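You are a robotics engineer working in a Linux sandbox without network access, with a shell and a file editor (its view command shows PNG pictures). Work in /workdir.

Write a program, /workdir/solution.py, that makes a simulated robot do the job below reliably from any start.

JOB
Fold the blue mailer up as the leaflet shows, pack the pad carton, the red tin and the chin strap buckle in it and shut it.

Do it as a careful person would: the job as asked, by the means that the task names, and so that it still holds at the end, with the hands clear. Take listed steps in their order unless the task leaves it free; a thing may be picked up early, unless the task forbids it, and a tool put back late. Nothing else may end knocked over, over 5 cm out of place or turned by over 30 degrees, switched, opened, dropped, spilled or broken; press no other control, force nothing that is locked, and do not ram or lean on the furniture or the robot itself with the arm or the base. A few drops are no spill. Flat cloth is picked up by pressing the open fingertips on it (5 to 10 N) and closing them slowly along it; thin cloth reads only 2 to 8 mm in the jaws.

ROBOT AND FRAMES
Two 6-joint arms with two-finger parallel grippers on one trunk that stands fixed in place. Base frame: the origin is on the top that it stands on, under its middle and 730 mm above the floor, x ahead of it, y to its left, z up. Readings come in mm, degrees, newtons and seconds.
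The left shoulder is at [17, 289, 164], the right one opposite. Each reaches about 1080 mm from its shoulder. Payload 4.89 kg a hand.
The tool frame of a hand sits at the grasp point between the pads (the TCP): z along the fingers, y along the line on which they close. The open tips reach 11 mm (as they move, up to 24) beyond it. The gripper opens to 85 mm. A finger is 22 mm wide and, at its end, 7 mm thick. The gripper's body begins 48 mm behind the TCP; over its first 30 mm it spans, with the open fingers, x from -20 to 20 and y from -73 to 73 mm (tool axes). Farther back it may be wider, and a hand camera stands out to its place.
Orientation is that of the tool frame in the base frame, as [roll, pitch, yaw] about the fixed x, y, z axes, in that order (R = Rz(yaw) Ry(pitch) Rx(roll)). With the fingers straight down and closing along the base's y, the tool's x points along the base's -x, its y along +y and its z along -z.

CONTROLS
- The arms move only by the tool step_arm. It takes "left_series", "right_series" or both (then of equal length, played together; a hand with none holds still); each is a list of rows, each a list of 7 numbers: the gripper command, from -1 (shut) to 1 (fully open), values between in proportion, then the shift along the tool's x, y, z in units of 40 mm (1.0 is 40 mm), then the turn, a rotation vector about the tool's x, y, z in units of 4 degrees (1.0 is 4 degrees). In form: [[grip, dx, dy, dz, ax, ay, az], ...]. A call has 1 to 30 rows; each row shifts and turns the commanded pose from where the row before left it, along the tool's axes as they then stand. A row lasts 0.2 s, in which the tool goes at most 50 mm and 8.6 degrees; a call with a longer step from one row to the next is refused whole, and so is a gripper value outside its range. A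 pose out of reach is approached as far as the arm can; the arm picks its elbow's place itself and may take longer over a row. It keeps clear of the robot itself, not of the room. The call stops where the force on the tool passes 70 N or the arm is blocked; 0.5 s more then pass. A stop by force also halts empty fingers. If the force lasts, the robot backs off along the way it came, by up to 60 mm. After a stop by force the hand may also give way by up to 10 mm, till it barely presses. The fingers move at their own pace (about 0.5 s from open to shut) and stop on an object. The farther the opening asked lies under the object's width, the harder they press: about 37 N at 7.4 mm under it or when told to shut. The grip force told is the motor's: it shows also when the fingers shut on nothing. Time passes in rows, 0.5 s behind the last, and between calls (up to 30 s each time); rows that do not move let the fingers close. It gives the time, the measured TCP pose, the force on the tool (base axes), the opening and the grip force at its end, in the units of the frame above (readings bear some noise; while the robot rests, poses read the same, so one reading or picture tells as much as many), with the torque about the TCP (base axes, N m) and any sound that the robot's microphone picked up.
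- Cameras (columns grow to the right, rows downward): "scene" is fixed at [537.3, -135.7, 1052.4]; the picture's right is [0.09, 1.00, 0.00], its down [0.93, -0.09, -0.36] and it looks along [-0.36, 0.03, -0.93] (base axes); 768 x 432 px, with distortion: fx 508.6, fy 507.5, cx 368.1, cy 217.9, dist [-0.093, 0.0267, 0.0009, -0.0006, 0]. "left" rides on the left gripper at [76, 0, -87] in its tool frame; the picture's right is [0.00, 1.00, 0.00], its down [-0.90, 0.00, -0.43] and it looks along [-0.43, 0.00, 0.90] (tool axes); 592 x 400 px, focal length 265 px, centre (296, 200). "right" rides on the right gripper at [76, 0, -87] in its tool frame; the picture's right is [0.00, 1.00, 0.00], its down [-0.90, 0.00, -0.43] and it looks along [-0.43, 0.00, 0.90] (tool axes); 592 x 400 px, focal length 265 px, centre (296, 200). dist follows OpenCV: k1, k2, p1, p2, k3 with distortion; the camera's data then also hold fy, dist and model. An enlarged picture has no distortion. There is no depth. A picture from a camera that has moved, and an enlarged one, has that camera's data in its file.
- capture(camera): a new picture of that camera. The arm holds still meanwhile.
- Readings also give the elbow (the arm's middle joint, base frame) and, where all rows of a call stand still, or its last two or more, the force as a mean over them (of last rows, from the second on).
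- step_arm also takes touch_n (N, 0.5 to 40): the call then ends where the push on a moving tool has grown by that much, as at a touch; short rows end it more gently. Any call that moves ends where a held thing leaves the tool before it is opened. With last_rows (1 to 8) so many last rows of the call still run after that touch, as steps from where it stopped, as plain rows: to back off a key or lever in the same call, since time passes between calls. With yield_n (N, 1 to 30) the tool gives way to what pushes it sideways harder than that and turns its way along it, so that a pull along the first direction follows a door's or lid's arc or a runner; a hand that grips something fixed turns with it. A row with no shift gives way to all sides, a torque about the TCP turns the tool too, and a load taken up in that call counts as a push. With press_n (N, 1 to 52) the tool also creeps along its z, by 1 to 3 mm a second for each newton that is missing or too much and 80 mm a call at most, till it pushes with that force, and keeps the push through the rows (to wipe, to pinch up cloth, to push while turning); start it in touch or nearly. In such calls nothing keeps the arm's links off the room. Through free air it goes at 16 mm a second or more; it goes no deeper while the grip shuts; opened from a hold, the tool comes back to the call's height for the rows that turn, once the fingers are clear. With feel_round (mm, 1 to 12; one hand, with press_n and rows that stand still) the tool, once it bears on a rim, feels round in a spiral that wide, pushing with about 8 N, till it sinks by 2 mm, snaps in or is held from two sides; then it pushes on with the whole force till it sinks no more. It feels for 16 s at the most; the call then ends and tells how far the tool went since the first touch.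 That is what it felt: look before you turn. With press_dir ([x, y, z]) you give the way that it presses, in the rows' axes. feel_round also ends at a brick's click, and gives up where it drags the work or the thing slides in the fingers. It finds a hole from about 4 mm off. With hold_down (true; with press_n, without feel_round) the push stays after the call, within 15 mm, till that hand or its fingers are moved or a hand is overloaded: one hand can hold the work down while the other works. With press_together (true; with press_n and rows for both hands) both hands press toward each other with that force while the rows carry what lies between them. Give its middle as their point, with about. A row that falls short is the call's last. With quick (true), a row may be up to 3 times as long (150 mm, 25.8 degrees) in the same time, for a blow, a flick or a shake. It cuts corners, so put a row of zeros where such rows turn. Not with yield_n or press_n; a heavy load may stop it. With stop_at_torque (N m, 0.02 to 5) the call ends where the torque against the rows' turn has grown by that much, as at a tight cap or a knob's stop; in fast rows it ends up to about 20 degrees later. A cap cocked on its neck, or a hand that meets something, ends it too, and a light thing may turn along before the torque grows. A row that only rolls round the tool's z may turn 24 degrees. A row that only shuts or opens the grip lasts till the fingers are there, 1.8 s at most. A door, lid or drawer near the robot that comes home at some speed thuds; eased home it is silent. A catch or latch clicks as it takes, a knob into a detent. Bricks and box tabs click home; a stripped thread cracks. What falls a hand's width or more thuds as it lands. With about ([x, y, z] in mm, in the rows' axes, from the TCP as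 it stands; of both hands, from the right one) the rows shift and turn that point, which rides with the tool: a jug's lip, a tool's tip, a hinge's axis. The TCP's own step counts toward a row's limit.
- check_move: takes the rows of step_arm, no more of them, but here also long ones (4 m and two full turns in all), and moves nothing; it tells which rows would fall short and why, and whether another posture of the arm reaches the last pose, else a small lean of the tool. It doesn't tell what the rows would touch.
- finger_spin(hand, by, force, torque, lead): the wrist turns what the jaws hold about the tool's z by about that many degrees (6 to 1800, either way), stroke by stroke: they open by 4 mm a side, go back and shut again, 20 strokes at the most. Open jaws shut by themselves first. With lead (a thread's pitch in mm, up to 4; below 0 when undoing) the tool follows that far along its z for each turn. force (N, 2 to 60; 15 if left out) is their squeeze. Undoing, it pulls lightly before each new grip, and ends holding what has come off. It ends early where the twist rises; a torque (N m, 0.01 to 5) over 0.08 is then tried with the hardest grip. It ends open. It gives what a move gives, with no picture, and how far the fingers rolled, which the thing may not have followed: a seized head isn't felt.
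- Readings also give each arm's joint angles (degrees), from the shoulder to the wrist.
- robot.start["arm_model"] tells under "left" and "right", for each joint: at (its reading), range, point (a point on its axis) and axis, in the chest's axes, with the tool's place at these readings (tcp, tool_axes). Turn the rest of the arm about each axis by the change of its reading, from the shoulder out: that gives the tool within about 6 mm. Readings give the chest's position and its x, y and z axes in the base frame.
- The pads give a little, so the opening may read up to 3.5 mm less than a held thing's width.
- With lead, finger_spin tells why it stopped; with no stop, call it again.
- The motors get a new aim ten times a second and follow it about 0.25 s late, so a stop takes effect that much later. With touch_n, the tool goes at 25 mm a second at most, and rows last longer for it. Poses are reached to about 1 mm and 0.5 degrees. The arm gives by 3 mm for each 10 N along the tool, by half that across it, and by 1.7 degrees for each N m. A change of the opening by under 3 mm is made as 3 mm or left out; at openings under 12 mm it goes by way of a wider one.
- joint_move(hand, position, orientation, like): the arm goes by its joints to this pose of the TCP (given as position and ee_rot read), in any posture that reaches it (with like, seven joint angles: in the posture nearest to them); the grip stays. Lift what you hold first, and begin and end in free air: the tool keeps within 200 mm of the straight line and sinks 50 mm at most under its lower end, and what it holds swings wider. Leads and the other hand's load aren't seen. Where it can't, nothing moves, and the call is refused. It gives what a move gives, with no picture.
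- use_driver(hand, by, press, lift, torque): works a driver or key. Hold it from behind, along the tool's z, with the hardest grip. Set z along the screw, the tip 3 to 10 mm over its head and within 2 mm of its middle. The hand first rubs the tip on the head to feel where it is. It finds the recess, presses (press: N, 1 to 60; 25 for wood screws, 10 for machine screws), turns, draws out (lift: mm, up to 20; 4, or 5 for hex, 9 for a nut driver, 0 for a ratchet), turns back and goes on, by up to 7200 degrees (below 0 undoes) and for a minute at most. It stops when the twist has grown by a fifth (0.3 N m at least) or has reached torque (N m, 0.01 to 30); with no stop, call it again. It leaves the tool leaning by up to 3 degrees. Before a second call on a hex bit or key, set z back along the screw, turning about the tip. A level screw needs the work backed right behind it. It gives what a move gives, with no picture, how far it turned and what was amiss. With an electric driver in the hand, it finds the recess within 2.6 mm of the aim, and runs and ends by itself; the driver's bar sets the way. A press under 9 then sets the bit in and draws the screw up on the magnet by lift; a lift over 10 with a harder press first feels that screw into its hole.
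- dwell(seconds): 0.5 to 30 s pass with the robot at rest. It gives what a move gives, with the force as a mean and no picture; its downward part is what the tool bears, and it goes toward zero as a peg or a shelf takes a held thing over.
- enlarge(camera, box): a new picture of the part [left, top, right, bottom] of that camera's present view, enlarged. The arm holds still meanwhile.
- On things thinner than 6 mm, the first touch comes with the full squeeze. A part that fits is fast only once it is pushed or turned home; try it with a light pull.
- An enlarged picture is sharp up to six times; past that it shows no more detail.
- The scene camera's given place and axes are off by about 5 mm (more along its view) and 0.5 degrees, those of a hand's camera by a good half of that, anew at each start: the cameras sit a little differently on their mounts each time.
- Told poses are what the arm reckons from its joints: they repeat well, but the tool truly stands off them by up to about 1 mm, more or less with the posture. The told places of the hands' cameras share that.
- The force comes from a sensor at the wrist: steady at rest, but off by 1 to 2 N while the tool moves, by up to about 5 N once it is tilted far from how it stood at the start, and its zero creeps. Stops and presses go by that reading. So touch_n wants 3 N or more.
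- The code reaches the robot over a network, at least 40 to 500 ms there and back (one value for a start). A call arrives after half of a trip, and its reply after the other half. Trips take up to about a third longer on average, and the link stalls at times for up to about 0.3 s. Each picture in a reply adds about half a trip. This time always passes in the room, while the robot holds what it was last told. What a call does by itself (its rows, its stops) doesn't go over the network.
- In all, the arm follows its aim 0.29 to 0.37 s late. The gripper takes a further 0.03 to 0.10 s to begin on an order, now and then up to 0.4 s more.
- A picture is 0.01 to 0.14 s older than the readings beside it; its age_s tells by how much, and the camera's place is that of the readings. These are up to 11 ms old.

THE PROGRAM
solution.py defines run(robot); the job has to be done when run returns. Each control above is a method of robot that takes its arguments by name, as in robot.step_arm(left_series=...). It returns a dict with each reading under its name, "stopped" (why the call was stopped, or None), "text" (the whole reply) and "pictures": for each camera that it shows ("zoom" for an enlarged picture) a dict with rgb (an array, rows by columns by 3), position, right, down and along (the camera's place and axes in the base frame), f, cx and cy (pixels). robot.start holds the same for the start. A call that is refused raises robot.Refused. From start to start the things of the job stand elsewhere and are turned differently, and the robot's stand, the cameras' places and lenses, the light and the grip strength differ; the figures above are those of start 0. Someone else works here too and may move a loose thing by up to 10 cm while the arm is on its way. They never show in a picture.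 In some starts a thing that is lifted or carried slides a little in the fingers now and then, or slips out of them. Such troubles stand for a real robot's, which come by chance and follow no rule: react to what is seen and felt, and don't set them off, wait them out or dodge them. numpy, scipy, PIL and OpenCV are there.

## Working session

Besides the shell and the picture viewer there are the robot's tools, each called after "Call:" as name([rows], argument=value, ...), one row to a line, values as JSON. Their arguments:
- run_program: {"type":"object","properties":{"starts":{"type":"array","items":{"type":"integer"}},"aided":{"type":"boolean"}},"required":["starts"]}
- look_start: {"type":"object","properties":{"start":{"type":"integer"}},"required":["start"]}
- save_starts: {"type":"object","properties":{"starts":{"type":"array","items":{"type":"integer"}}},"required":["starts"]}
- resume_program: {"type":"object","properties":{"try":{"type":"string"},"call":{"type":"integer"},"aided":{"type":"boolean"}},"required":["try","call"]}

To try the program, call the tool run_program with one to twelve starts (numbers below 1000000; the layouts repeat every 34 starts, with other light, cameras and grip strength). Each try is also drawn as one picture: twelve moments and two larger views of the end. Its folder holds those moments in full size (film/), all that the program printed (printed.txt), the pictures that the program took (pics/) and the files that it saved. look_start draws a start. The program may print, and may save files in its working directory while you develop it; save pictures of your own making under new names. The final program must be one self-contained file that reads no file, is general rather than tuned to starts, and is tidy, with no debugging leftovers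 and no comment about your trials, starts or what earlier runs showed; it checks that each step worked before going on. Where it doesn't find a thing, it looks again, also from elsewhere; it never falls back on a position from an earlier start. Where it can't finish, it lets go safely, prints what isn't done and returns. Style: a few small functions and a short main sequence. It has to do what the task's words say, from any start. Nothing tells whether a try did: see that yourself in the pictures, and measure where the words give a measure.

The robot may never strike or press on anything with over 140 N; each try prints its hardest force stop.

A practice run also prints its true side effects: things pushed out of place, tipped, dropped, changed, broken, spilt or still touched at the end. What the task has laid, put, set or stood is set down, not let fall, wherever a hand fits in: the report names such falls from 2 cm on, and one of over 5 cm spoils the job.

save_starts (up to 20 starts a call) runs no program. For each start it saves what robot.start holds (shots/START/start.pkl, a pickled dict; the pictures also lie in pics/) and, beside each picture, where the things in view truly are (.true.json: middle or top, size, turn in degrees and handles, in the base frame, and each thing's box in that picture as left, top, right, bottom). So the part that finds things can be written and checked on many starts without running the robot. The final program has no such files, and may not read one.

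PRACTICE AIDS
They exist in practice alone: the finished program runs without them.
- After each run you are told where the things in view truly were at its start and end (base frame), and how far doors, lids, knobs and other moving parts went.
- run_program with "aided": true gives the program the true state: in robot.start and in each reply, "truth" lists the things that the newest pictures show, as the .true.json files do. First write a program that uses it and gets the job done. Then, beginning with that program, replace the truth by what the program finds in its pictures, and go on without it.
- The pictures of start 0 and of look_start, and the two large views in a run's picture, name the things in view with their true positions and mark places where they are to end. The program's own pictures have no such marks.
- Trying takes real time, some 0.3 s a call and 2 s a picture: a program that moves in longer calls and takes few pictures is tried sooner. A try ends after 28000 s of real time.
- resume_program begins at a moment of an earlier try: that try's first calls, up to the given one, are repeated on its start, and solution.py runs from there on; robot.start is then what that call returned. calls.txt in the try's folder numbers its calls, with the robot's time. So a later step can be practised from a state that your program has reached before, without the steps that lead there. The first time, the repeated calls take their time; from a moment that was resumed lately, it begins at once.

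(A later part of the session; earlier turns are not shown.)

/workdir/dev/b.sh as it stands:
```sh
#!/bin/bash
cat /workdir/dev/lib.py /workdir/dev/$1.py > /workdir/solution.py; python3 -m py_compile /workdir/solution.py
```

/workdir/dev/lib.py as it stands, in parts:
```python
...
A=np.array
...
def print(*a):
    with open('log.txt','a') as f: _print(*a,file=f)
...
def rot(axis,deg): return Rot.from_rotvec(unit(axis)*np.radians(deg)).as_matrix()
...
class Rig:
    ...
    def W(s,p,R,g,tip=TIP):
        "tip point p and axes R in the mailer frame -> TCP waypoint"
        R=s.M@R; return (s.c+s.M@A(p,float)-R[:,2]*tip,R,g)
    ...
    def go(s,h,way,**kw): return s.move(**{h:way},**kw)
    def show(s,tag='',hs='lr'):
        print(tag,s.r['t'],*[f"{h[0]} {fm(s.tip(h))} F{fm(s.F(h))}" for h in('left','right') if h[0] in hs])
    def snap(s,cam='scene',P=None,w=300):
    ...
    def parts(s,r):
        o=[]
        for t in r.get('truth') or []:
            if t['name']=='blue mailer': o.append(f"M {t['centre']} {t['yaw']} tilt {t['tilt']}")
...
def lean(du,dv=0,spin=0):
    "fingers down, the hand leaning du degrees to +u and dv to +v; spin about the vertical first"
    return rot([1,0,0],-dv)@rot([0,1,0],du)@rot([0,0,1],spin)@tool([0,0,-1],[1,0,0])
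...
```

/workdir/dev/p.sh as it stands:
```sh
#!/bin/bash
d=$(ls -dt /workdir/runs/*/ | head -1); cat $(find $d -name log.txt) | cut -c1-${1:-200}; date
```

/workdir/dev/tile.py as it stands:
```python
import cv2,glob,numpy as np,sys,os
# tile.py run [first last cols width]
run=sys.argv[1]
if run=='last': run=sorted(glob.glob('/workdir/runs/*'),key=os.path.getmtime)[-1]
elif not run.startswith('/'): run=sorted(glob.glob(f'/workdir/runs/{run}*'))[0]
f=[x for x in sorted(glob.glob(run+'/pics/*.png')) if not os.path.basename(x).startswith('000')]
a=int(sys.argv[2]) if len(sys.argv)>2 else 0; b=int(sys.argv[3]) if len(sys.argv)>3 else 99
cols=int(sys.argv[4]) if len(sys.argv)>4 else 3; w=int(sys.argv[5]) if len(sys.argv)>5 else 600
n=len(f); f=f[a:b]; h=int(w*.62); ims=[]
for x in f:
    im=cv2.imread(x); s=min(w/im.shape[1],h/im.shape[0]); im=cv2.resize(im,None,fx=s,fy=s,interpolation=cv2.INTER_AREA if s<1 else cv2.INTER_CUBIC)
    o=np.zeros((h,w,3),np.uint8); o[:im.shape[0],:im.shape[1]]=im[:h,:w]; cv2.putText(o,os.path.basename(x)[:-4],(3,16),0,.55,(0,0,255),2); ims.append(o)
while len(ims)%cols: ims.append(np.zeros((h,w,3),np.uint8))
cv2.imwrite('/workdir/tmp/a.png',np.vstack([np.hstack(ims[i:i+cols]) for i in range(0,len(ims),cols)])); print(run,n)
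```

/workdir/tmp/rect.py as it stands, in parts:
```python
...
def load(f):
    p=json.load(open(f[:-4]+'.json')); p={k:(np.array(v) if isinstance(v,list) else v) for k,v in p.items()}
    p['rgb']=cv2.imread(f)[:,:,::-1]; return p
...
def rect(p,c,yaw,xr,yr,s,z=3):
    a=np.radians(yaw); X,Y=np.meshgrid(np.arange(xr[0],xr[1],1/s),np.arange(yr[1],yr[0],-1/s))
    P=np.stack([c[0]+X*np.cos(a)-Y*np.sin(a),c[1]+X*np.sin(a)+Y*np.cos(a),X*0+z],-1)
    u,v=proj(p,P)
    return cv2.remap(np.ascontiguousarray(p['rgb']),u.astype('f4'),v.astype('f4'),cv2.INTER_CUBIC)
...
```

Call:
resume_program(try="009_start28", call=7, aided=true)

```text
start 28: the program ran to its end; ended at 73 s after 22 calls; force stops 0; side effects: spares box is still touched; picture: runs/010_start28/film.png
truly, at the start (base frame, mm): blue mailer middle [302.0, 55.0, 2.0], turned 84.0 degrees; pad carton middle [176.0, -262.0, 9.0], turned 109.0 degrees; blue mailer inside top [298.0, 56.0, 3.0], turned 84.0 degrees; red tin middle [313.0, 329.0, 9.0], turned 176.0 degrees; chin strap buckle middle [124.0, 272.0, 8.0], turned 122.0 degrees; vice jaw middle [430.0, 603.0, 240.0], slid to -0.0 (shut 0.0, open 80.0); vice screw bar middle [430.0, 528.0, 216.0], turned to -0.0 degrees (shut 0.0, open 200.0); sanding block middle [760.0, 728.0, 185.0], turned -6.0 degrees; masking tape middle [665.0, 888.0, 183.0], turned -90.0 degrees; left finishing bench drawer middle [721.0, 796.0, 48.0], slid to 0.0 (shut 0.0, open 415.0); blue mailer left front ear middle [375.0, -69.0, 2.0], turned to -0.0 degrees (shut 90.0, open 0.0); blue mailer front wall middle [389.0, 46.0, 2.0], turned to -0.0 degrees (shut 90.0, open 0.0); blue mailer right front ear middle [401.0, 160.0, 2.0], turned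 to -0.0 degrees (shut 90.0, open 0.0); blue mailer left outer wall middle [288.0, -69.0, 2.0], turned to -0.0 degrees (shut 90.0, open 0.0); blue mailer left wall top middle [284.0, -104.0, 2.0], turned to 0.0 degrees (shut 90.0, open 0.0); paint brush middle [920.0, 808.0, 177.0], turned -82.0 degrees
truly, at the end (base frame, mm): blue mailer middle [302.0, 55.0, 2.0], turned 83.0 degrees; pad carton middle [176.0, -262.0, 9.0], turned 109.0 degrees; blue mailer inside top [298.0, 55.0, 3.0], turned 83.0 degrees; red tin middle [313.0, 329.0, 9.0], turned 176.0 degrees; blue mailer back wall middle [214.0, 65.0, 2.0], turned to 0.0 degrees (shut 90.0, open 0.0); blue mailer front wall middle [373.0, 46.0, 29.0], turned to 59.9 degrees (shut 90.0, open 0.0); blue mailer right outer wall middle [316.0, 179.0, 2.0], turned to 0.1 degrees (shut 90.0, open 0.0); blue mailer left outer wall middle [287.0, -69.0, 2.0], turned to 0.0 degrees (shut 90.0, open 0.0); blue mailer left front ear middle [361.0, -68.0, 27.0], turned to -4.6 degrees (shut 90.0, open 0.0); blue mailer right back ear middle [229.0, 179.0, 2.0], turned to 0.1 degrees (shut 90.0, open 0.0); blue mailer right front ear middle [388.0, 160.0, 27.0], turned to -4.6 degrees (shut 90.0, open 0.0); blue mailer right wall top middle [321.0, 213.0, 2.0], turned to -0.0 degrees (shut 90.0, open 0.0); blue mailer left wall top middle [282.0, -104.0, 2.0], turned to -0.0 degrees (shut 90.0, open 0.0); blue mailer left back ear middle [202.0, -49.0, 2.0], turned to 0.0 degrees (shut 90.0, open 0.0); blue mailer lid middle [128.0, 76.0, 2.0], turned to -0.0 degrees (shut 90.0, open 0.0); blue mailer left inner wall middle [278.0, -138.0, 2.0], turned to -0.0 degrees (shut 90.0, open 0.0)
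truly, parts that move: vice jaw slides from 0 (shut) to 80 (open) mm: -0 at the start, -0 to -0 on the way, -0 at the end; vice screw bar turns from 0 (shut) to 200 (open) degrees: -0 at the start, -0 to -0 on the way, -0 at the end; left finishing bench drawer slides from 0 (shut) to 415 (open) mm: 0 at the start, 0 to 0 on the way, 0 at the end; blue mailer left front ear turns from 90 (shut) to 0 (open) degrees: -0 at the start, -18 to -0 on the way, -4.6 at the end; blue mailer front wall turns from 90 (shut) to 0 (open) degrees: -0 at the start, -0 to 143.6 on the way, 59.9 at the end; blue mailer right front ear turns from 90 (shut) to 0 (open) degrees: -0 at the start, -18 to -0 on the way, -4.6 at the end; blue mailer left outer wall turns from 90 (shut) to 0 (open) degrees: -0 at the start, -0 to -0 on the way, 0 at the end; blue mailer left wall top turns from 90 (shut) to 0 (open) degrees: 0 at the start, 0 to 0 on the way, -0 at the end
```

```bash
cd /workdir; dev/p.sh 400; python3 dev/tile.py last 0 9 3 500
```

```text
    M [301.0, 55.0, 2.0] 83.0 tilt 0 F=23.8
    M [301.0, 55.0, 2.0] 83.0 tilt 0 F=29.3
at 70 19.8 r [-44.9 -80.9 35.4] F[-0.4 -4.2 -4.9]
    M [301.0, 55.0, 2.0] 83.0 tilt 0 F=71.2
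    M [301.0, 55.0, 2.0] 83.0 tilt 0 F=35.5
at 90 24.0 r [-44.6 -65.7 39.3] F[-1.9 -4.8 -3.0]
    M [301.0, 55.0, 2.0] 83.0 tilt 0 F=91.5
    M [301.0, 55.0, 2.0] 83.0 tilt 0 F=45.8
at 110 29.0 r [-44.1 -50.4 37.7] F[-0.2 -4.7 -1.0]
    M [301.0, 55.0, 2.0] 83.0 tilt 0 F=111.4
    M [301.0, 55.0, 2.0] 83.0 tilt 0 F=56.7
at 130 34.0 r [-44.2 -36.2 30.3] F[-1.9 -3.7 0.7]
    M [301.0, 55.0, 2.0] 83.0 tilt 0 F=131.3
    M [301.0, 55.0, 2.0] 83.0 tilt 0 F=72.7
at 150 39.3 r [-44.5 -24.3 29.9] F[-3.3 -16.8 9.2]
    M [301.0, 55.0, 2.0] 83.0 tilt 0 F=143.6 lFE=-18.0 rFE=-18.0
    M [301.0, 55.0, 2.0] 83.0 tilt 0 F=93.2 lFE=-5.8 rFE=-5.8
    M [301.0, 55.0, 2.0] 83.0 tilt 0 F=93.1 lFE=-5.8 rFE=-5.8
back -60 67.6 r [-44.4 -59.2 40.4] F[-0.3 0.8 -0.2]
    M [301.0, 55.0, 2.0] 83.0 tilt 0 F=68.8 lFE=-5.8 rFE=-5.8
    M [301.0, 55.0, 2.0] 83.0 tilt 0 F=68.8 lFE=-5.8 rFE=-5.8
back -85 71.6 r [-44.6 -83.8 40.2] F[0.6 1.1 0.2]
    M [301.0, 55.0, 2.0] 83.0 tilt 0 F=43.2 lFE=-4.6 rFE=-4.6
    M [302.0, 55.0, 2.0] 83.0 tilt 0 F=59.9 lFE=-4.6 rFE=-4.6
    M [302.0, 55.0, 2.0] 83.0 tilt 0 F=59.9 lFE=-4.6 rFE=-4.6
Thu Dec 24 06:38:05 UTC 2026
/workdir/runs/010_start28 5
```

```bash
cd /workdir; cat > dev/e4.py <<'E'
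def run(robot):
    g=Rig(robot); g.c=A([301,55,0.]); g.M=rot([0,0,1],83)
    Rr=lean(-10,-45)
    def at(a,r=45):
        ar=np.radians(a)
        return g.W(A([-45,-56.5-r*np.cos(ar)-1.5*np.sin(ar),1.5+r*np.sin(ar)-1.5*np.cos(ar)])-Rr[:,0]*(11 if a<135 else 0),Rr,-1)
    g.go('right',[g.W([-45,-150,50],lean(-10),-1),g.W([-45,-150,10],Rr,-1)]); g.snap()
    g.go('right',[g.W([-45,-110,12],Rr,-1)],mm=10)
    up=[at(x) for x in range(40,131,10)]; down=up[::-1]
    g.go('right',up+down,mm=15); print('once'); g.parts(g.r); g.show('zero','r')
    g.go('right',up+down,mm=15); g.go('right',up+down,mm=15); print('3x'); g.parts(g.r)
    for a in (80,100,120,130):
        g.go('right',[at(x) for x in range(a-10,a+1,10)]+[at(a)]*3,mm=15); g.show(f'at {a}','r'); g.parts(g.r)
    g.r=robot.dwell(seconds=25); g.show('held','r')
    for a in (120,100,80):
        g.go('right',[at(a)]*3,mm=15); g.show(f'at {a}','r'); g.parts(g.r)
    g.go('right',[at(60),at(40)],mm=15); g.show('zero','r'); g.parts(g.r)
    # sweep the ear
    Rr=lean(0,-15)
    g.go('right',[g.W([-60,-130,40],lean(-10,-45),-1),g.W([-125,-110,35],Rr,-1)])
    for p in ([-125,-75,35],[-115,-50,40],[-90,-40,42],[-70,-42,42],[-55,-55,42],[-50,-65,42]):
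        g.go('right',[g.W(p,Rr,-1)],mm=8); g.show('ear','r'); g.parts(g.r)
    g.snap()
    g.go('right',[g.W([-50,-65,100],Rr,-1)],mm=20); g.snap()
E
dev/b.sh e4
```

```text
(no output)
```

Call:
resume_program(try="009_start28", call=7, aided=true)

```text
start 28: the program ran to its end; ended at 83 s after 28 calls; force stops 1, the hardest at 74 N; side effects: spares box is still touched; picture: runs/011_start28/film.png
truly, at the start (base frame, mm): blue mailer middle [302.0, 55.0, 2.0], turned 84.0 degrees; pad carton middle [176.0, -262.0, 9.0], turned 109.0 degrees; blue mailer inside top [298.0, 56.0, 3.0], turned 84.0 degrees; red tin middle [313.0, 329.0, 9.0], turned 176.0 degrees; chin strap buckle middle [124.0, 272.0, 8.0], turned 122.0 degrees; vice jaw middle [430.0, 603.0, 240.0], slid to -0.0 (shut 0.0, open 80.0); vice screw bar middle [430.0, 528.0, 216.0], turned to -0.0 degrees (shut 0.0, open 200.0); sanding block middle [760.0, 728.0, 185.0], turned -6.0 degrees; masking tape middle [665.0, 888.0, 183.0], turned -90.0 degrees; left finishing bench drawer middle [721.0, 796.0, 48.0], slid to 0.0 (shut 0.0, open 415.0); blue mailer left front ear middle [375.0, -69.0, 2.0], turned to -0.0 degrees (shut 90.0, open 0.0); blue mailer front wall middle [389.0, 46.0, 2.0], turned to -0.0 degrees (shut 90.0, open 0.0); blue mailer right front ear middle [401.0, 160.0, 2.0], turned to -0.0 degrees (shut 90.0, open 0.0); blue mailer left outer wall middle [288.0, -69.0, 2.0], turned to -0.0 degrees (shut 90.0, open 0.0); blue mailer left wall top middle [284.0, -104.0, 2.0], turned to 0.0 degrees (shut 90.0, open 0.0); paint brush middle [920.0, 808.0, 177.0], turned -82.0 degrees
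truly, at the end (base frame, mm): blue mailer middle [299.0, 54.0, 2.0], turned 82.0 degrees; pad carton middle [176.0, -262.0, 9.0], turned 109.0 degrees; blue mailer inside top [295.0, 55.0, 3.0], turned 82.0 degrees; red tin middle [313.0, 329.0, 9.0], turned 176.0 degrees; blue mailer back wall middle [212.0, 67.0, 2.0], turned to 0.0 degrees (shut 90.0, open 0.0); blue mailer front wall middle [361.0, 45.0, 32.0], turned to 78.1 degrees (shut 90.0, open 0.0); blue mailer right outer wall middle [317.0, 178.0, 2.0], turned to 0.5 degrees (shut 90.0, open 0.0); blue mailer right back ear middle [230.0, 181.0, 2.0], turned to 1.3 degrees (shut 90.0, open 0.0); blue mailer left front ear middle [344.0, -69.0, 31.0], turned to 0.4 degrees (shut 90.0, open 0.0); blue mailer right front ear middle [379.0, 159.0, 31.0], turned to -1.4 degrees (shut 90.0, open 0.0); blue mailer right wall top middle [323.0, 212.0, 2.0], turned to 0.4 degrees (shut 90.0, open 0.0); blue mailer lid middle [126.0, 80.0, 2.0], turned to -0.0 degrees (shut 90.0, open 0.0); blue mailer right inner wall middle [328.0, 246.0, 3.0], turned to -0.0 degrees (shut 90.0, open 0.0); blue mailer left outer wall middle [281.0, -69.0, 2.0], turned to 0.2 degrees (shut 90.0, open 0.0); blue mailer left back ear middle [196.0, -47.0, 2.0], turned to 0.1 degrees (shut 90.0, open 0.0); blue mailer right lid wing middle [142.0, 184.0, 2.0], turned to 1.3 degrees (shut 90.0, open 0.0)
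truly, parts that move: vice jaw slides from 0 (shut) to 80 (open) mm: -0 at the start, -0 to -0 on the way, -0 at the end; vice screw bar turns from 0 (shut) to 200 (open) degrees: -0 at the start, -0 to -0 on the way, -0 at the end; left finishing bench drawer slides from 0 (shut) to 415 (open) mm: 0 at the start, 0 to 0 on the way, 0 at the end; blue mailer left front ear turns from 90 (shut) to 0 (open) degrees: -0 at the start, -0 to 14.1 on the way, 0.4 at the end; blue mailer front wall turns from 90 (shut) to 0 (open) degrees: -0 at the start, -0 to 131.6 on the way, 78.1 at the end; blue mailer right front ear turns from 90 (shut) to 0 (open) degrees: -0 at the start, -1.4 to -0 on the way, -1.4 at the end; blue mailer left outer wall turns from 90 (shut) to 0 (open) degrees: -0 at the start, -2.7 to 0.2 on the way, 0.2 at the end; blue mailer left wall top turns from 90 (shut) to 0 (open) degrees: 0 at the start, 0 to 2.2 on the way, 0.5 at the end
```

```bash
cd /workdir; dev/p.sh 400 | sed 's/M \[30.*tilt 0//'; python3 dev/tile.py last 0 9 3 600; cat > tmp/gl.py <<'E'
import mujoco,time
m=mujoco.MjModel.from_xml_string('<mujoco><worldbody><light pos="0 0 1"/><geom size=".1"/></worldbody></mujoco>'); d=mujoco.MjData(m); mujoco.mj_forward(m,d)
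r=mujoco.Renderer(m,240,320); t=time.time(); r.update_scene(d); print(r.render().mean(),time.time()-t)
E
for b in osmesa egl; do MUJOCO_GL=$b python3 tmp/gl.py 2>&1 | tail -1; done
```

```text
     F=23.7
once
     F=63.2
zero 22.4 r [-44.6 -98.3 21.4] F[-0.2 -0.4 -1.1]
3x
     F=67.1
at 80 33.8 r [-44.5 -72.9 38.4] F[-1.4 -1.2 -1.3]
     F=82.8
at 100 35.5 r [-44.6 -57.8 38.8] F[-1.5 -2.0 -1.1]
     F=102.2
at 120 37.2 r [-44.7 -43.2 33.8] F[0.3 -4.3 0.0]
     F=121.7
at 130 39.0 r [-44.3 -36.7 29.7] F[-0.1 -4.1 -0.2]
     F=131.3
held 64.5 r [-44.6 -36.4 29.7] F[-0.8 -3.1 0.4]
at 120 65.9 r [-44.5 -42.8 33.9] F[0.0 -2.5 -1.1]
     F=122.0
at 100 67.4 r [-45.3 -57.3 38.7] F[-1.5 -1.0 -0.7]
     F=103.0
at 80 68.9 r [-45.1 -73.1 38.4] F[-1.0 -0.6 -1.1]
     F=82.8
zero 70.4 r [-45.2 -98.7 21.5] F[-0.8 -0.1 -0.6]
     F=78.1
ear 73.8 r [-124.8 -74.0 35.2] F[-1.0 -1.6 -0.7]
     F=78.4 lFE=5.8
ear 75.4 r [-116.1 -50.8 41.0] F[-5.7 -7.5 -0.8]
    M [301.0, 55.0, 3.0] 83.0 tilt 1 F=107.7 lFE=14.1 lO=-2.7 lT=2.2 rBE=0.7 rO=1.0
STOP stopped in row 4 (left hand): the force on the tool passed its limit at 74 N (the readings
ear 77.0 r [-93.6 -41.9 44.1] F[-0.1 -1.1 0.8]
     F=118.1 lFE=0.4 lT=0.5 rBE=1.3 rFE=-1.4 rO=0.6 rT=0.4
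ear 78.3 r [-70.3 -41.4 42.1] F[-2.1 -2.0 0.8]
    M [299.0, 54.0, 2.0] 82.0 tilt 0 F=119.8 lFE=0.4 lT=0.5 rBE=1.3 rFE=-1.4 rO=0.5 rT=0.4
ear 79.6 r [-55.1 -54.6 41.8] F[-0.6 -1.0 0.1]
    M [299.0, 54.0, 2.0] 82.0 tilt 0 F=105.4 lFE=0.4 lT=0.5 rBE=1.3 rFE=-1.4 rO=0.5 rT=0.4
ear 80.7 r [-50.3 -64.7 41.8] F[-0.8 -0.6 -0.2]
    M [299.0, 54.0, 2.0] 82.0 tilt 0 F=92.0 lFE=0.4 lT=0.5 rBE=1.3 rFE=-1.4 rO=0.5 rT=0.4
    M [299.0, 54.0, 2.0] 82.0 tilt 0 F=91.9 lFE=0.4 lT=0.5 rBE=1.3 rFE=-1.4 rO=0.5 rT=0.4
    M [299.0, 54.0, 2.0] 82.0 tilt 0 F=78.1 lFE=0.4 rBE=1.3 rFE=-1.4 rO=0.5 rT=0.4 rW=1.3
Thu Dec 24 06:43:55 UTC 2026
/workdir/runs/011_start28 7
AttributeError: 'NoneType' object has no attribute 'glGetError'
AttributeError: 'NoneType' object has no attribute 'eglQueryString'
```

```bash
cd /workdir; cat > dev/e4.py <<'E'
import time
def run(robot):
    g=Rig(robot); g.c=A([301,55,0.]); g.M=rot([0,0,1],83)
    Rr=lean(-10,-45)
    def at(a,r=45):
        ar=np.radians(a)
        return g.W(A([-45,-56.5-r*np.cos(ar)-1.5*np.sin(ar),1.5+r*np.sin(ar)-1.5*np.cos(ar)])-Rr[:,0]*(11 if a<135 else 0),Rr,-1)
    g.go('right',[g.W([-45,-150,50],lean(-10),-1),g.W([-45,-150,10],Rr,-1)]); g.snap()
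    g.go('right',[g.W([-45,-110,12],Rr,-1)],mm=10)
    up=[at(x) for x in range(40,131,15)]; down=up[::-1]
    for T in (4,8,16,30,60):
        g.go('right',up,mm=15); t0=time.time()
        for k in range(int(np.ceil(T/30))): robot.dwell(seconds=min(T,30))
        t1=time.time(); g.go('right',down,mm=15); print('held',T,g.r['t'],'real',t1-t0); g.parts(g.r)
    for k in range(2): g.parts(robot.dwell(seconds=30))
E
dev/b.sh e4
```

```text
(no output)
```

Call:
resume_program(try="009_start28", call=7, aided=true)

```text
start 28: the program ran to its end; ended at 222 s after 22 calls; force stops 0; side effects: spares box is still touched; picture: runs/012_start28/film.png
truly, at the start (base frame, mm): blue mailer middle [302.0, 55.0, 2.0], turned 84.0 degrees; pad carton middle [176.0, -262.0, 9.0], turned 109.0 degrees; blue mailer inside top [298.0, 56.0, 3.0], turned 84.0 degrees; red tin middle [313.0, 329.0, 9.0], turned 176.0 degrees; chin strap buckle middle [124.0, 272.0, 8.0], turned 122.0 degrees; vice jaw middle [430.0, 603.0, 240.0], slid to -0.0 (shut 0.0, open 80.0); vice screw bar middle [430.0, 528.0, 216.0], turned to -0.0 degrees (shut 0.0, open 200.0); sanding block middle [760.0, 728.0, 185.0], turned -6.0 degrees; masking tape middle [665.0, 888.0, 183.0], turned -90.0 degrees; left finishing bench drawer middle [721.0, 796.0, 48.0], slid to 0.0 (shut 0.0, open 415.0); blue mailer left front ear middle [375.0, -69.0, 2.0], turned to -0.0 degrees (shut 90.0, open 0.0); blue mailer front wall middle [389.0, 46.0, 2.0], turned to -0.0 degrees (shut 90.0, open 0.0); blue mailer right front ear middle [401.0, 160.0, 2.0], turned to -0.0 degrees (shut 90.0, open 0.0); blue mailer left outer wall middle [288.0, -69.0, 2.0], turned to -0.0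 degrees (shut 90.0, open 0.0); blue mailer left wall top middle [284.0, -104.0, 2.0], turned to 0.0 degrees (shut 90.0, open 0.0); paint brush middle [920.0, 808.0, 177.0], turned -82.0 degrees
truly, at the end (base frame, mm): blue mailer middle [302.0, 54.0, 2.0], turned 83.0 degrees; pad carton middle [176.0, -262.0, 9.0], turned 109.0 degrees; blue mailer inside top [298.0, 55.0, 3.0], turned 83.0 degrees; red tin middle [313.0, 329.0, 9.0], turned 176.0 degrees; blue mailer front wall middle [364.0, 47.0, 32.0], turned to 78.2 degrees (shut 90.0, open 0.0); blue mailer back wall middle [214.0, 65.0, 2.0], turned to 0.0 degrees (shut 90.0, open 0.0); blue mailer left front ear middle [350.0, -68.0, 31.0], turned to 0.0 degrees (shut 90.0, open 0.0); blue mailer right outer wall middle [317.0, 178.0, 2.0], turned to 0.1 degrees (shut 90.0, open 0.0); blue mailer right back ear middle [230.0, 179.0, 2.0], turned to 0.1 degrees (shut 90.0, open 0.0); blue mailer right front ear middle [378.0, 161.0, 31.0], turned to 0.0 degrees (shut 90.0, open 0.0); blue mailer right wall top middle [322.0, 213.0, 2.0], turned to -0.0 degrees (shut 90.0, open 0.0); blue mailer left outer wall middle [287.0, -70.0, 2.0], turned to 0.0 degrees (shut 90.0, open 0.0); blue mailer lid middle [129.0, 76.0, 2.0], turned to -0.0 degrees (shut 90.0, open 0.0); blue mailer right inner wall middle [326.0, 247.0, 2.0], turned to -0.0 degrees (shut 90.0, open 0.0); blue mailer left wall top middle [282.0, -104.0, 2.0], turned to -0.0 degrees (shut 90.0, open 0.0); blue mailer left back ear middle [202.0, -49.0, 2.0], turned to 0.0 degrees (shut 90.0, open 0.0)
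truly, parts that move: vice jaw slides from 0 (shut) to 80 (open) mm: -0 at the start, -0 to -0 on the way, -0 at the end; vice screw bar turns from 0 (shut) to 200 (open) degrees: -0 at the start, -0 to -0 on the way, -0 at the end; left finishing bench drawer slides from 0 (shut) to 415 (open) mm: 0 at the start, 0 to 0 on the way, 0 at the end; blue mailer left front ear turns from 90 (shut) to 0 (open) degrees: -0 at the start, -0 to -0 on the way, 0 at the end; blue mailer front wall turns from 90 (shut) to 0 (open) degrees: -0 at the start, -0 to 132 on the way, 78.2 at the end; blue mailer right front ear turns from 90 (shut) to 0 (open) degrees: -0 at the start, -0 to -0 on the way, 0 at the end; blue mailer left outer wall turns from 90 (shut) to 0 (open) degrees: -0 at the start, -0 to -0 on the way, 0 at the end; blue mailer left wall top turns from 90 (shut) to 0 (open) degrees: 0 at the start, 0 to 0 on the way, -0 at the end
```

```bash
cd /workdir; dev/p.sh 400 | sed 's/M \[30.*tilt 0//'
```

```text
     F=23.7
held 4 26.5 real 4.38836407661438
     F=75.1
held 8 39.4 real 7.861517906188965
     F=77.5
held 16 60.2 real 15.995993852615356
     F=77.8
held 30 95.0 real 29.347171545028687
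     F=78.2
held 60 160.4 real 58.17452049255371
     F=78.2
     F=78.2
     F=78.2
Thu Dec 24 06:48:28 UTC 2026
```

```bash
cd /workdir; ls dev runs; cat dev/lib.py | head -80
```

```text
dev:
b.sh
e1.py
e2.py
e3.py
e4.py
lib.py
p.sh
tile.py

runs:
002_start1
004_start20
004_start28
005_start28
006_start28
007_start28
008_start28
009_start28
010_start28
011_start28
012_start28
import numpy as np, cv2, json
from scipy.spatial.transform import Rotation as Rot
np.set_printoptions(suppress=True,precision=1,linewidth=200)
A=np.array
_print=print
def print(*a):
    with open('log.txt','a') as f: _print(*a,file=f)
def unit(v): v=A(v,float); return v/np.linalg.norm(v)
def rot(axis,deg): return Rot.from_rotvec(unit(axis)*np.radians(deg)).as_matrix()
def tool(z,y):
    z=unit(z); y=unit(A(y,float)-z*np.dot(y,z)); return np.column_stack([np.cross(y,z),y,z])
TIP=23.
class Rig:
    def __init__(s,robot):
        s.robot=robot; s.r=robot.start
        s.grip={h:min(1,s.r[h+'_finger_gap']/42.5-1) for h in('left','right')}
        for h in s.grip:
            if s.r[h+'_finger_gap']<4: s.grip[h]=-1
        s.c=np.zeros(3); s.M=np.eye(3); s.T={}
        s.note(s.r); s.cmd={h:s.pose(h) for h in s.grip}
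    def note(s,r):
        for t in r.get('truth') or []: s.T[t['name'].replace('blue mailer ','')]=dict(t,t=r.get('t'))
    def frame_truth(s):
        m=s.T['blue mailer']; s.c=A([m['centre'][0],m['centre'][1],0.]); s.M=rot([0,0,1],m['yaw'])
    def pose(s,h):
        return A(s.r[h+'_position'],float),Rot.from_euler('xyz',s.r[h+'_ee_rot'],degrees=True).as_matrix()
    def W(s,p,R,g,tip=TIP):
        "tip point p and axes R in the mailer frame -> TCP waypoint"
        R=s.M@R; return (s.c+s.M@A(p,float)-R[:,2]*tip,R,g)
    def tip(s,h,tip=TIP):
        p,R=s.pose(h); return s.M.T@(p+R[:,2]*tip-s.c)
    def F(s,h): return s.M.T@A(s.r[h+'_contact_force'])
    def rows(s,h,way,mm,deg):
        p,R=s.cmd[h]; out=[]
        for q,Q,g in way:
            w=Rot.from_matrix(R.T@Q).as_rotvec(); n=max(1,int(np.ceil(max(np.linalg.norm(q-p)/mm,np.degrees(np.linalg.norm(w))/deg)-1e-6)))
            d=(q-p)/n; step=Rot.from_rotvec(w/n).as_matrix()
            for i in range(n):
                out.append([float(g),*(R.T@d/40).tolist(),*(np.degrees(w)/n/4).tolist()]); R=R@step
            p,R=q,Q; s.grip[h]=g; s.cmd[h]=(p,R)
        return out
    def move(s,left=None,right=None,mm=40,deg=8,**kw):
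        S={h:s.rows(h,w,mm,deg) for h,w in(('left',left),('right',right)) if w}
        n=max(map(len,S.values()))
        for h in S: S[h]+=[[S[h][-1][0],0,0,0,0,0,0]]*(n-len(S[h]))
        for i in range(0,n,30):
            s.r=s.robot.step_arm(**{h+'_series':S[h][i:i+30] for h in S},**kw); s.note(s.r)
            if s.r['stopped']: print('STOP',s.r['stopped'][:90]) if 'as was asked' not in s.r['stopped'] else 0; break
        if s.r['stopped'] or 'press_n' in kw:
            for h in S: s.cmd[h]=s.pose(h)
        for l in s.r['text'].split('\n'):
            if l.split(':')[0].strip() not in s.r and not l.startswith('stopped') or 'sound' in l: print('  NOTE',l)
        return s.r
    def go(s,h,way,**kw): return s.move(**{h:way},**kw)
    def show(s,tag='',hs='lr'):
        print(tag,s.r['t'],*[f"{h[0]} {fm(s.tip(h))} F{fm(s.F(h))}" for h in('left','right') if h[0] in hs])
    def snap(s,cam='scene',P=None,w=300):
        if cam=='scene':
            p=s.robot.start.get('pictures',{}).get('scene') or s.robot.capture(camera='scene')['pictures']['scene']
            d=(s.c+s.M@A(P if P is not None else [0,30,30.]))-p['position']; z=d@p['along']
            u,v=p['cx']+p['f']*(d@p['right'])/z,p['cy']+p['f']*(d@p['down'])/z
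            hh=w*432/768; l=int(max(0,min(768-w,u-w/2))); t=int(max(0,min(432-hh,v-hh/2)))
            r=s.robot.enlarge(camera='scene',box=[l,t,int(l+w),int(t+hh)])
        else: r=s.robot.capture(camera=cam)
        s.note(r); s.parts(r); return r
    def parts(s,r):
        o=[]
        for t in r.get('truth') or []:
            if t['name']=='blue mailer': o.append(f"M {t['centre']} {t['yaw']} tilt {t['tilt']}")
            elif t['name'].startswith('blue') and 'now' in t: o.append(f"{short(t['name'])}={t['now']}") if abs(t['now'])>.25 else 0
        print('   ',' '.join(o[:1]+sorted(o[1:])))
def lean(du,dv=0,spin=0):
    "fingers down, the hand leaning du degrees to +u and dv to +v; spin about the vertical first"
    return rot([1,0,0],-dv)@rot([0,1,0],du)@rot([0,0,1],spin)@tool([0,0,-1],[1,0,0])
def hold(g,h,p,R,n=30,grip=-1):
    p=A(p,float)
    g.go(h,[g.W(p+[0,0,12],R,grip)])
    Rw=g.cmd[h][1]
    g.r=g.robot.step_arm(**{h+'_series':[[grip,0,0,0,0,0,0]]*8},press_n=n,press_dir=(Rw.T@[0,0,-1]).tolist(),hold_down=True); g.cmd[h]=g.pose(h)
```

```bash
cd /workdir; cat > dev/kin.py <<'E'
import numpy as np
A=np.array
def ik(hand,p,R,flip=False):
    """points of the arm (base frame) and its joint angles for a TCP pose, None if out of reach"""
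    s=1 if hand=='right' else -1
    b=A([60.,-420*s,164.]); w=p-R[:,2]*242; d=w-b; r=np.hypot(d[0],d[1])
    if r<135: return None
    az=np.arctan2(d[1],d[0])-s*np.arcsin(134/r)
    e=A([np.cos(az),np.sin(az),0]); n=s*A([-np.sin(az),np.cos(az),0]); up=A([0,0,1.])
    k=np.cross(n,R[:,2])*(-s); 
    if np.linalg.norm(k)<1e-6: return None
    k=k/np.linalg.norm(k)*(-1 if flip else 1)
    w1=w-100*k; x,z=(w1-b)@e,w1[2]-164; D=np.hypot(x,z)
    c=(D*D-425**2-392.2**2)/(2*425*392.2)
    if abs(c)>1: return None
    q3=np.arccos(c); q2=np.arctan2(x,z)-np.arctan2(392.2*np.sin(q3),425+392.2*c)
    el=b+425*(np.sin(q2)*e+np.cos(q2)*up)
    q4=np.degrees(q2+q3+np.arctan2(k@up,k@e)); q4=(q4+80)%360-80
    q5=np.degrees(np.arccos(np.clip(R[:,2]@n,-1,1)))*(-1 if flip else 1)
    q6=np.degrees(np.arctan2(R[:,1]@k,-R[:,0]@k))*s
    q=A([np.degrees(az)*s,np.degrees(q2),np.degrees(q3),q4,q5,q6])
    caps=[(b-[0,0,150],b+[0,0,10],66),(b,b+150*n,62),(b+138*n,el+138*n,52),(el+150*n,el+5*n,62),(el+7*n,w1-127*n,44),
          (w1-140*n,w1-70*n,42),(w1-20*k,w1+40*k,42),(w-20*R[:,2],p-R[:,2]*105,42)]
    return q,caps
def segdist(a,b,c,d):
    t=np.linspace(0,1,12)[:,None]; P=a+(b-a)*t; v=d-c
    u=np.clip((P-c)@v/(v@v),0,1)[:,None]; return np.linalg.norm(P-c-u*v,axis=1).min()
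def handcaps(p,R):
    L=lambda *x:p+R@A(x,float)
    return [(L(0,-48,-68),L(0,48,-68),20),(L(0,0,-50),L(0,0,10),16),(L(40,0,-120),L(78,0,-92),18),(L(-48,0,-130),L(-48,0,-110),20)]
POLE=[(A([0,0,0.]),A([0,0,60.]),55),(A([0,0,0.]),A([0,0,1000.]),22)]
def clear(c1,c2):
    return min((segdist(a,b,c,d)-r-s,i,j) for i,(a,b,r) in enumerate(c1) for j,(c,d,s) in enumerate(c2))
if __name__=='__main__':
    from scipy.spatial.transform import Rotation as Rot
    np.set_printoptions(suppress=True,precision=1)
    for h,p,e,q in [('left',[287.8,118.2,171.1],[-150,.1,174.2],[10.7,-25.5,141.5,118.9,60.1,5.6]),('right',[424.4,-20.1,170.4],[150,.1,173.9],[21.2,2.4,124.3,141.6,63.7,30.7]),('left',[548.7,116.8,269.4],[180,0,180],[18.3,10,90.5,100.5,90,18.3])]:
        print(ik(h,A(p),Rot.from_euler('xyz',e,degrees=True).as_matrix())[0],q)
E
python3 dev/kin.py
cat > tmp/edge.py <<'E'
import sys; sys.path.insert(0,'tmp')
import numpy as np,cv2,pickle
from rect import rect
ims=[]
for i in range(34):
    p=pickle.load(open(f'shots/{i}/start.pkl','rb'))['pictures']['scene']
    im=rect(p,(0,0),90,(-800,800),(-520,-200),.3,z=0)[:,:,::-1].copy()
    for x in (300,350,400,450): cv2.line(im,(0,int((x-200)*.3)),(25,int((x-200)*.3)),(0,0,255),1); cv2.line(im,(300,int((x-200)*.3)),(310,int((x-200)*.3)),(0,0,255),1)
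    cv2.putText(im,str(i),(440,20),0,.7,(0,0,255),2); ims.append(im)
ims+=[ims[0]*0]*2
cv2.imwrite('tmp/a.png',np.vstack([np.hstack(ims[i:i+3]) for i in range(0,36,3)]))
E
python3 tmp/edge.py
```

```text
[ 10.6 -25.6 141.5 118.9  60.1   5.6] [10.7, -25.5, 141.5, 118.9, 60.1, 5.6]
[ 21.2   2.3 124.4 141.6  63.7  30.7] [21.2, 2.4, 124.3, 141.6, 63.7, 30.7]
[ 18.3  10.   90.5 100.5  90.   18.3] [18.3, 10, 90.5, 100.5, 90, 18.3]
```

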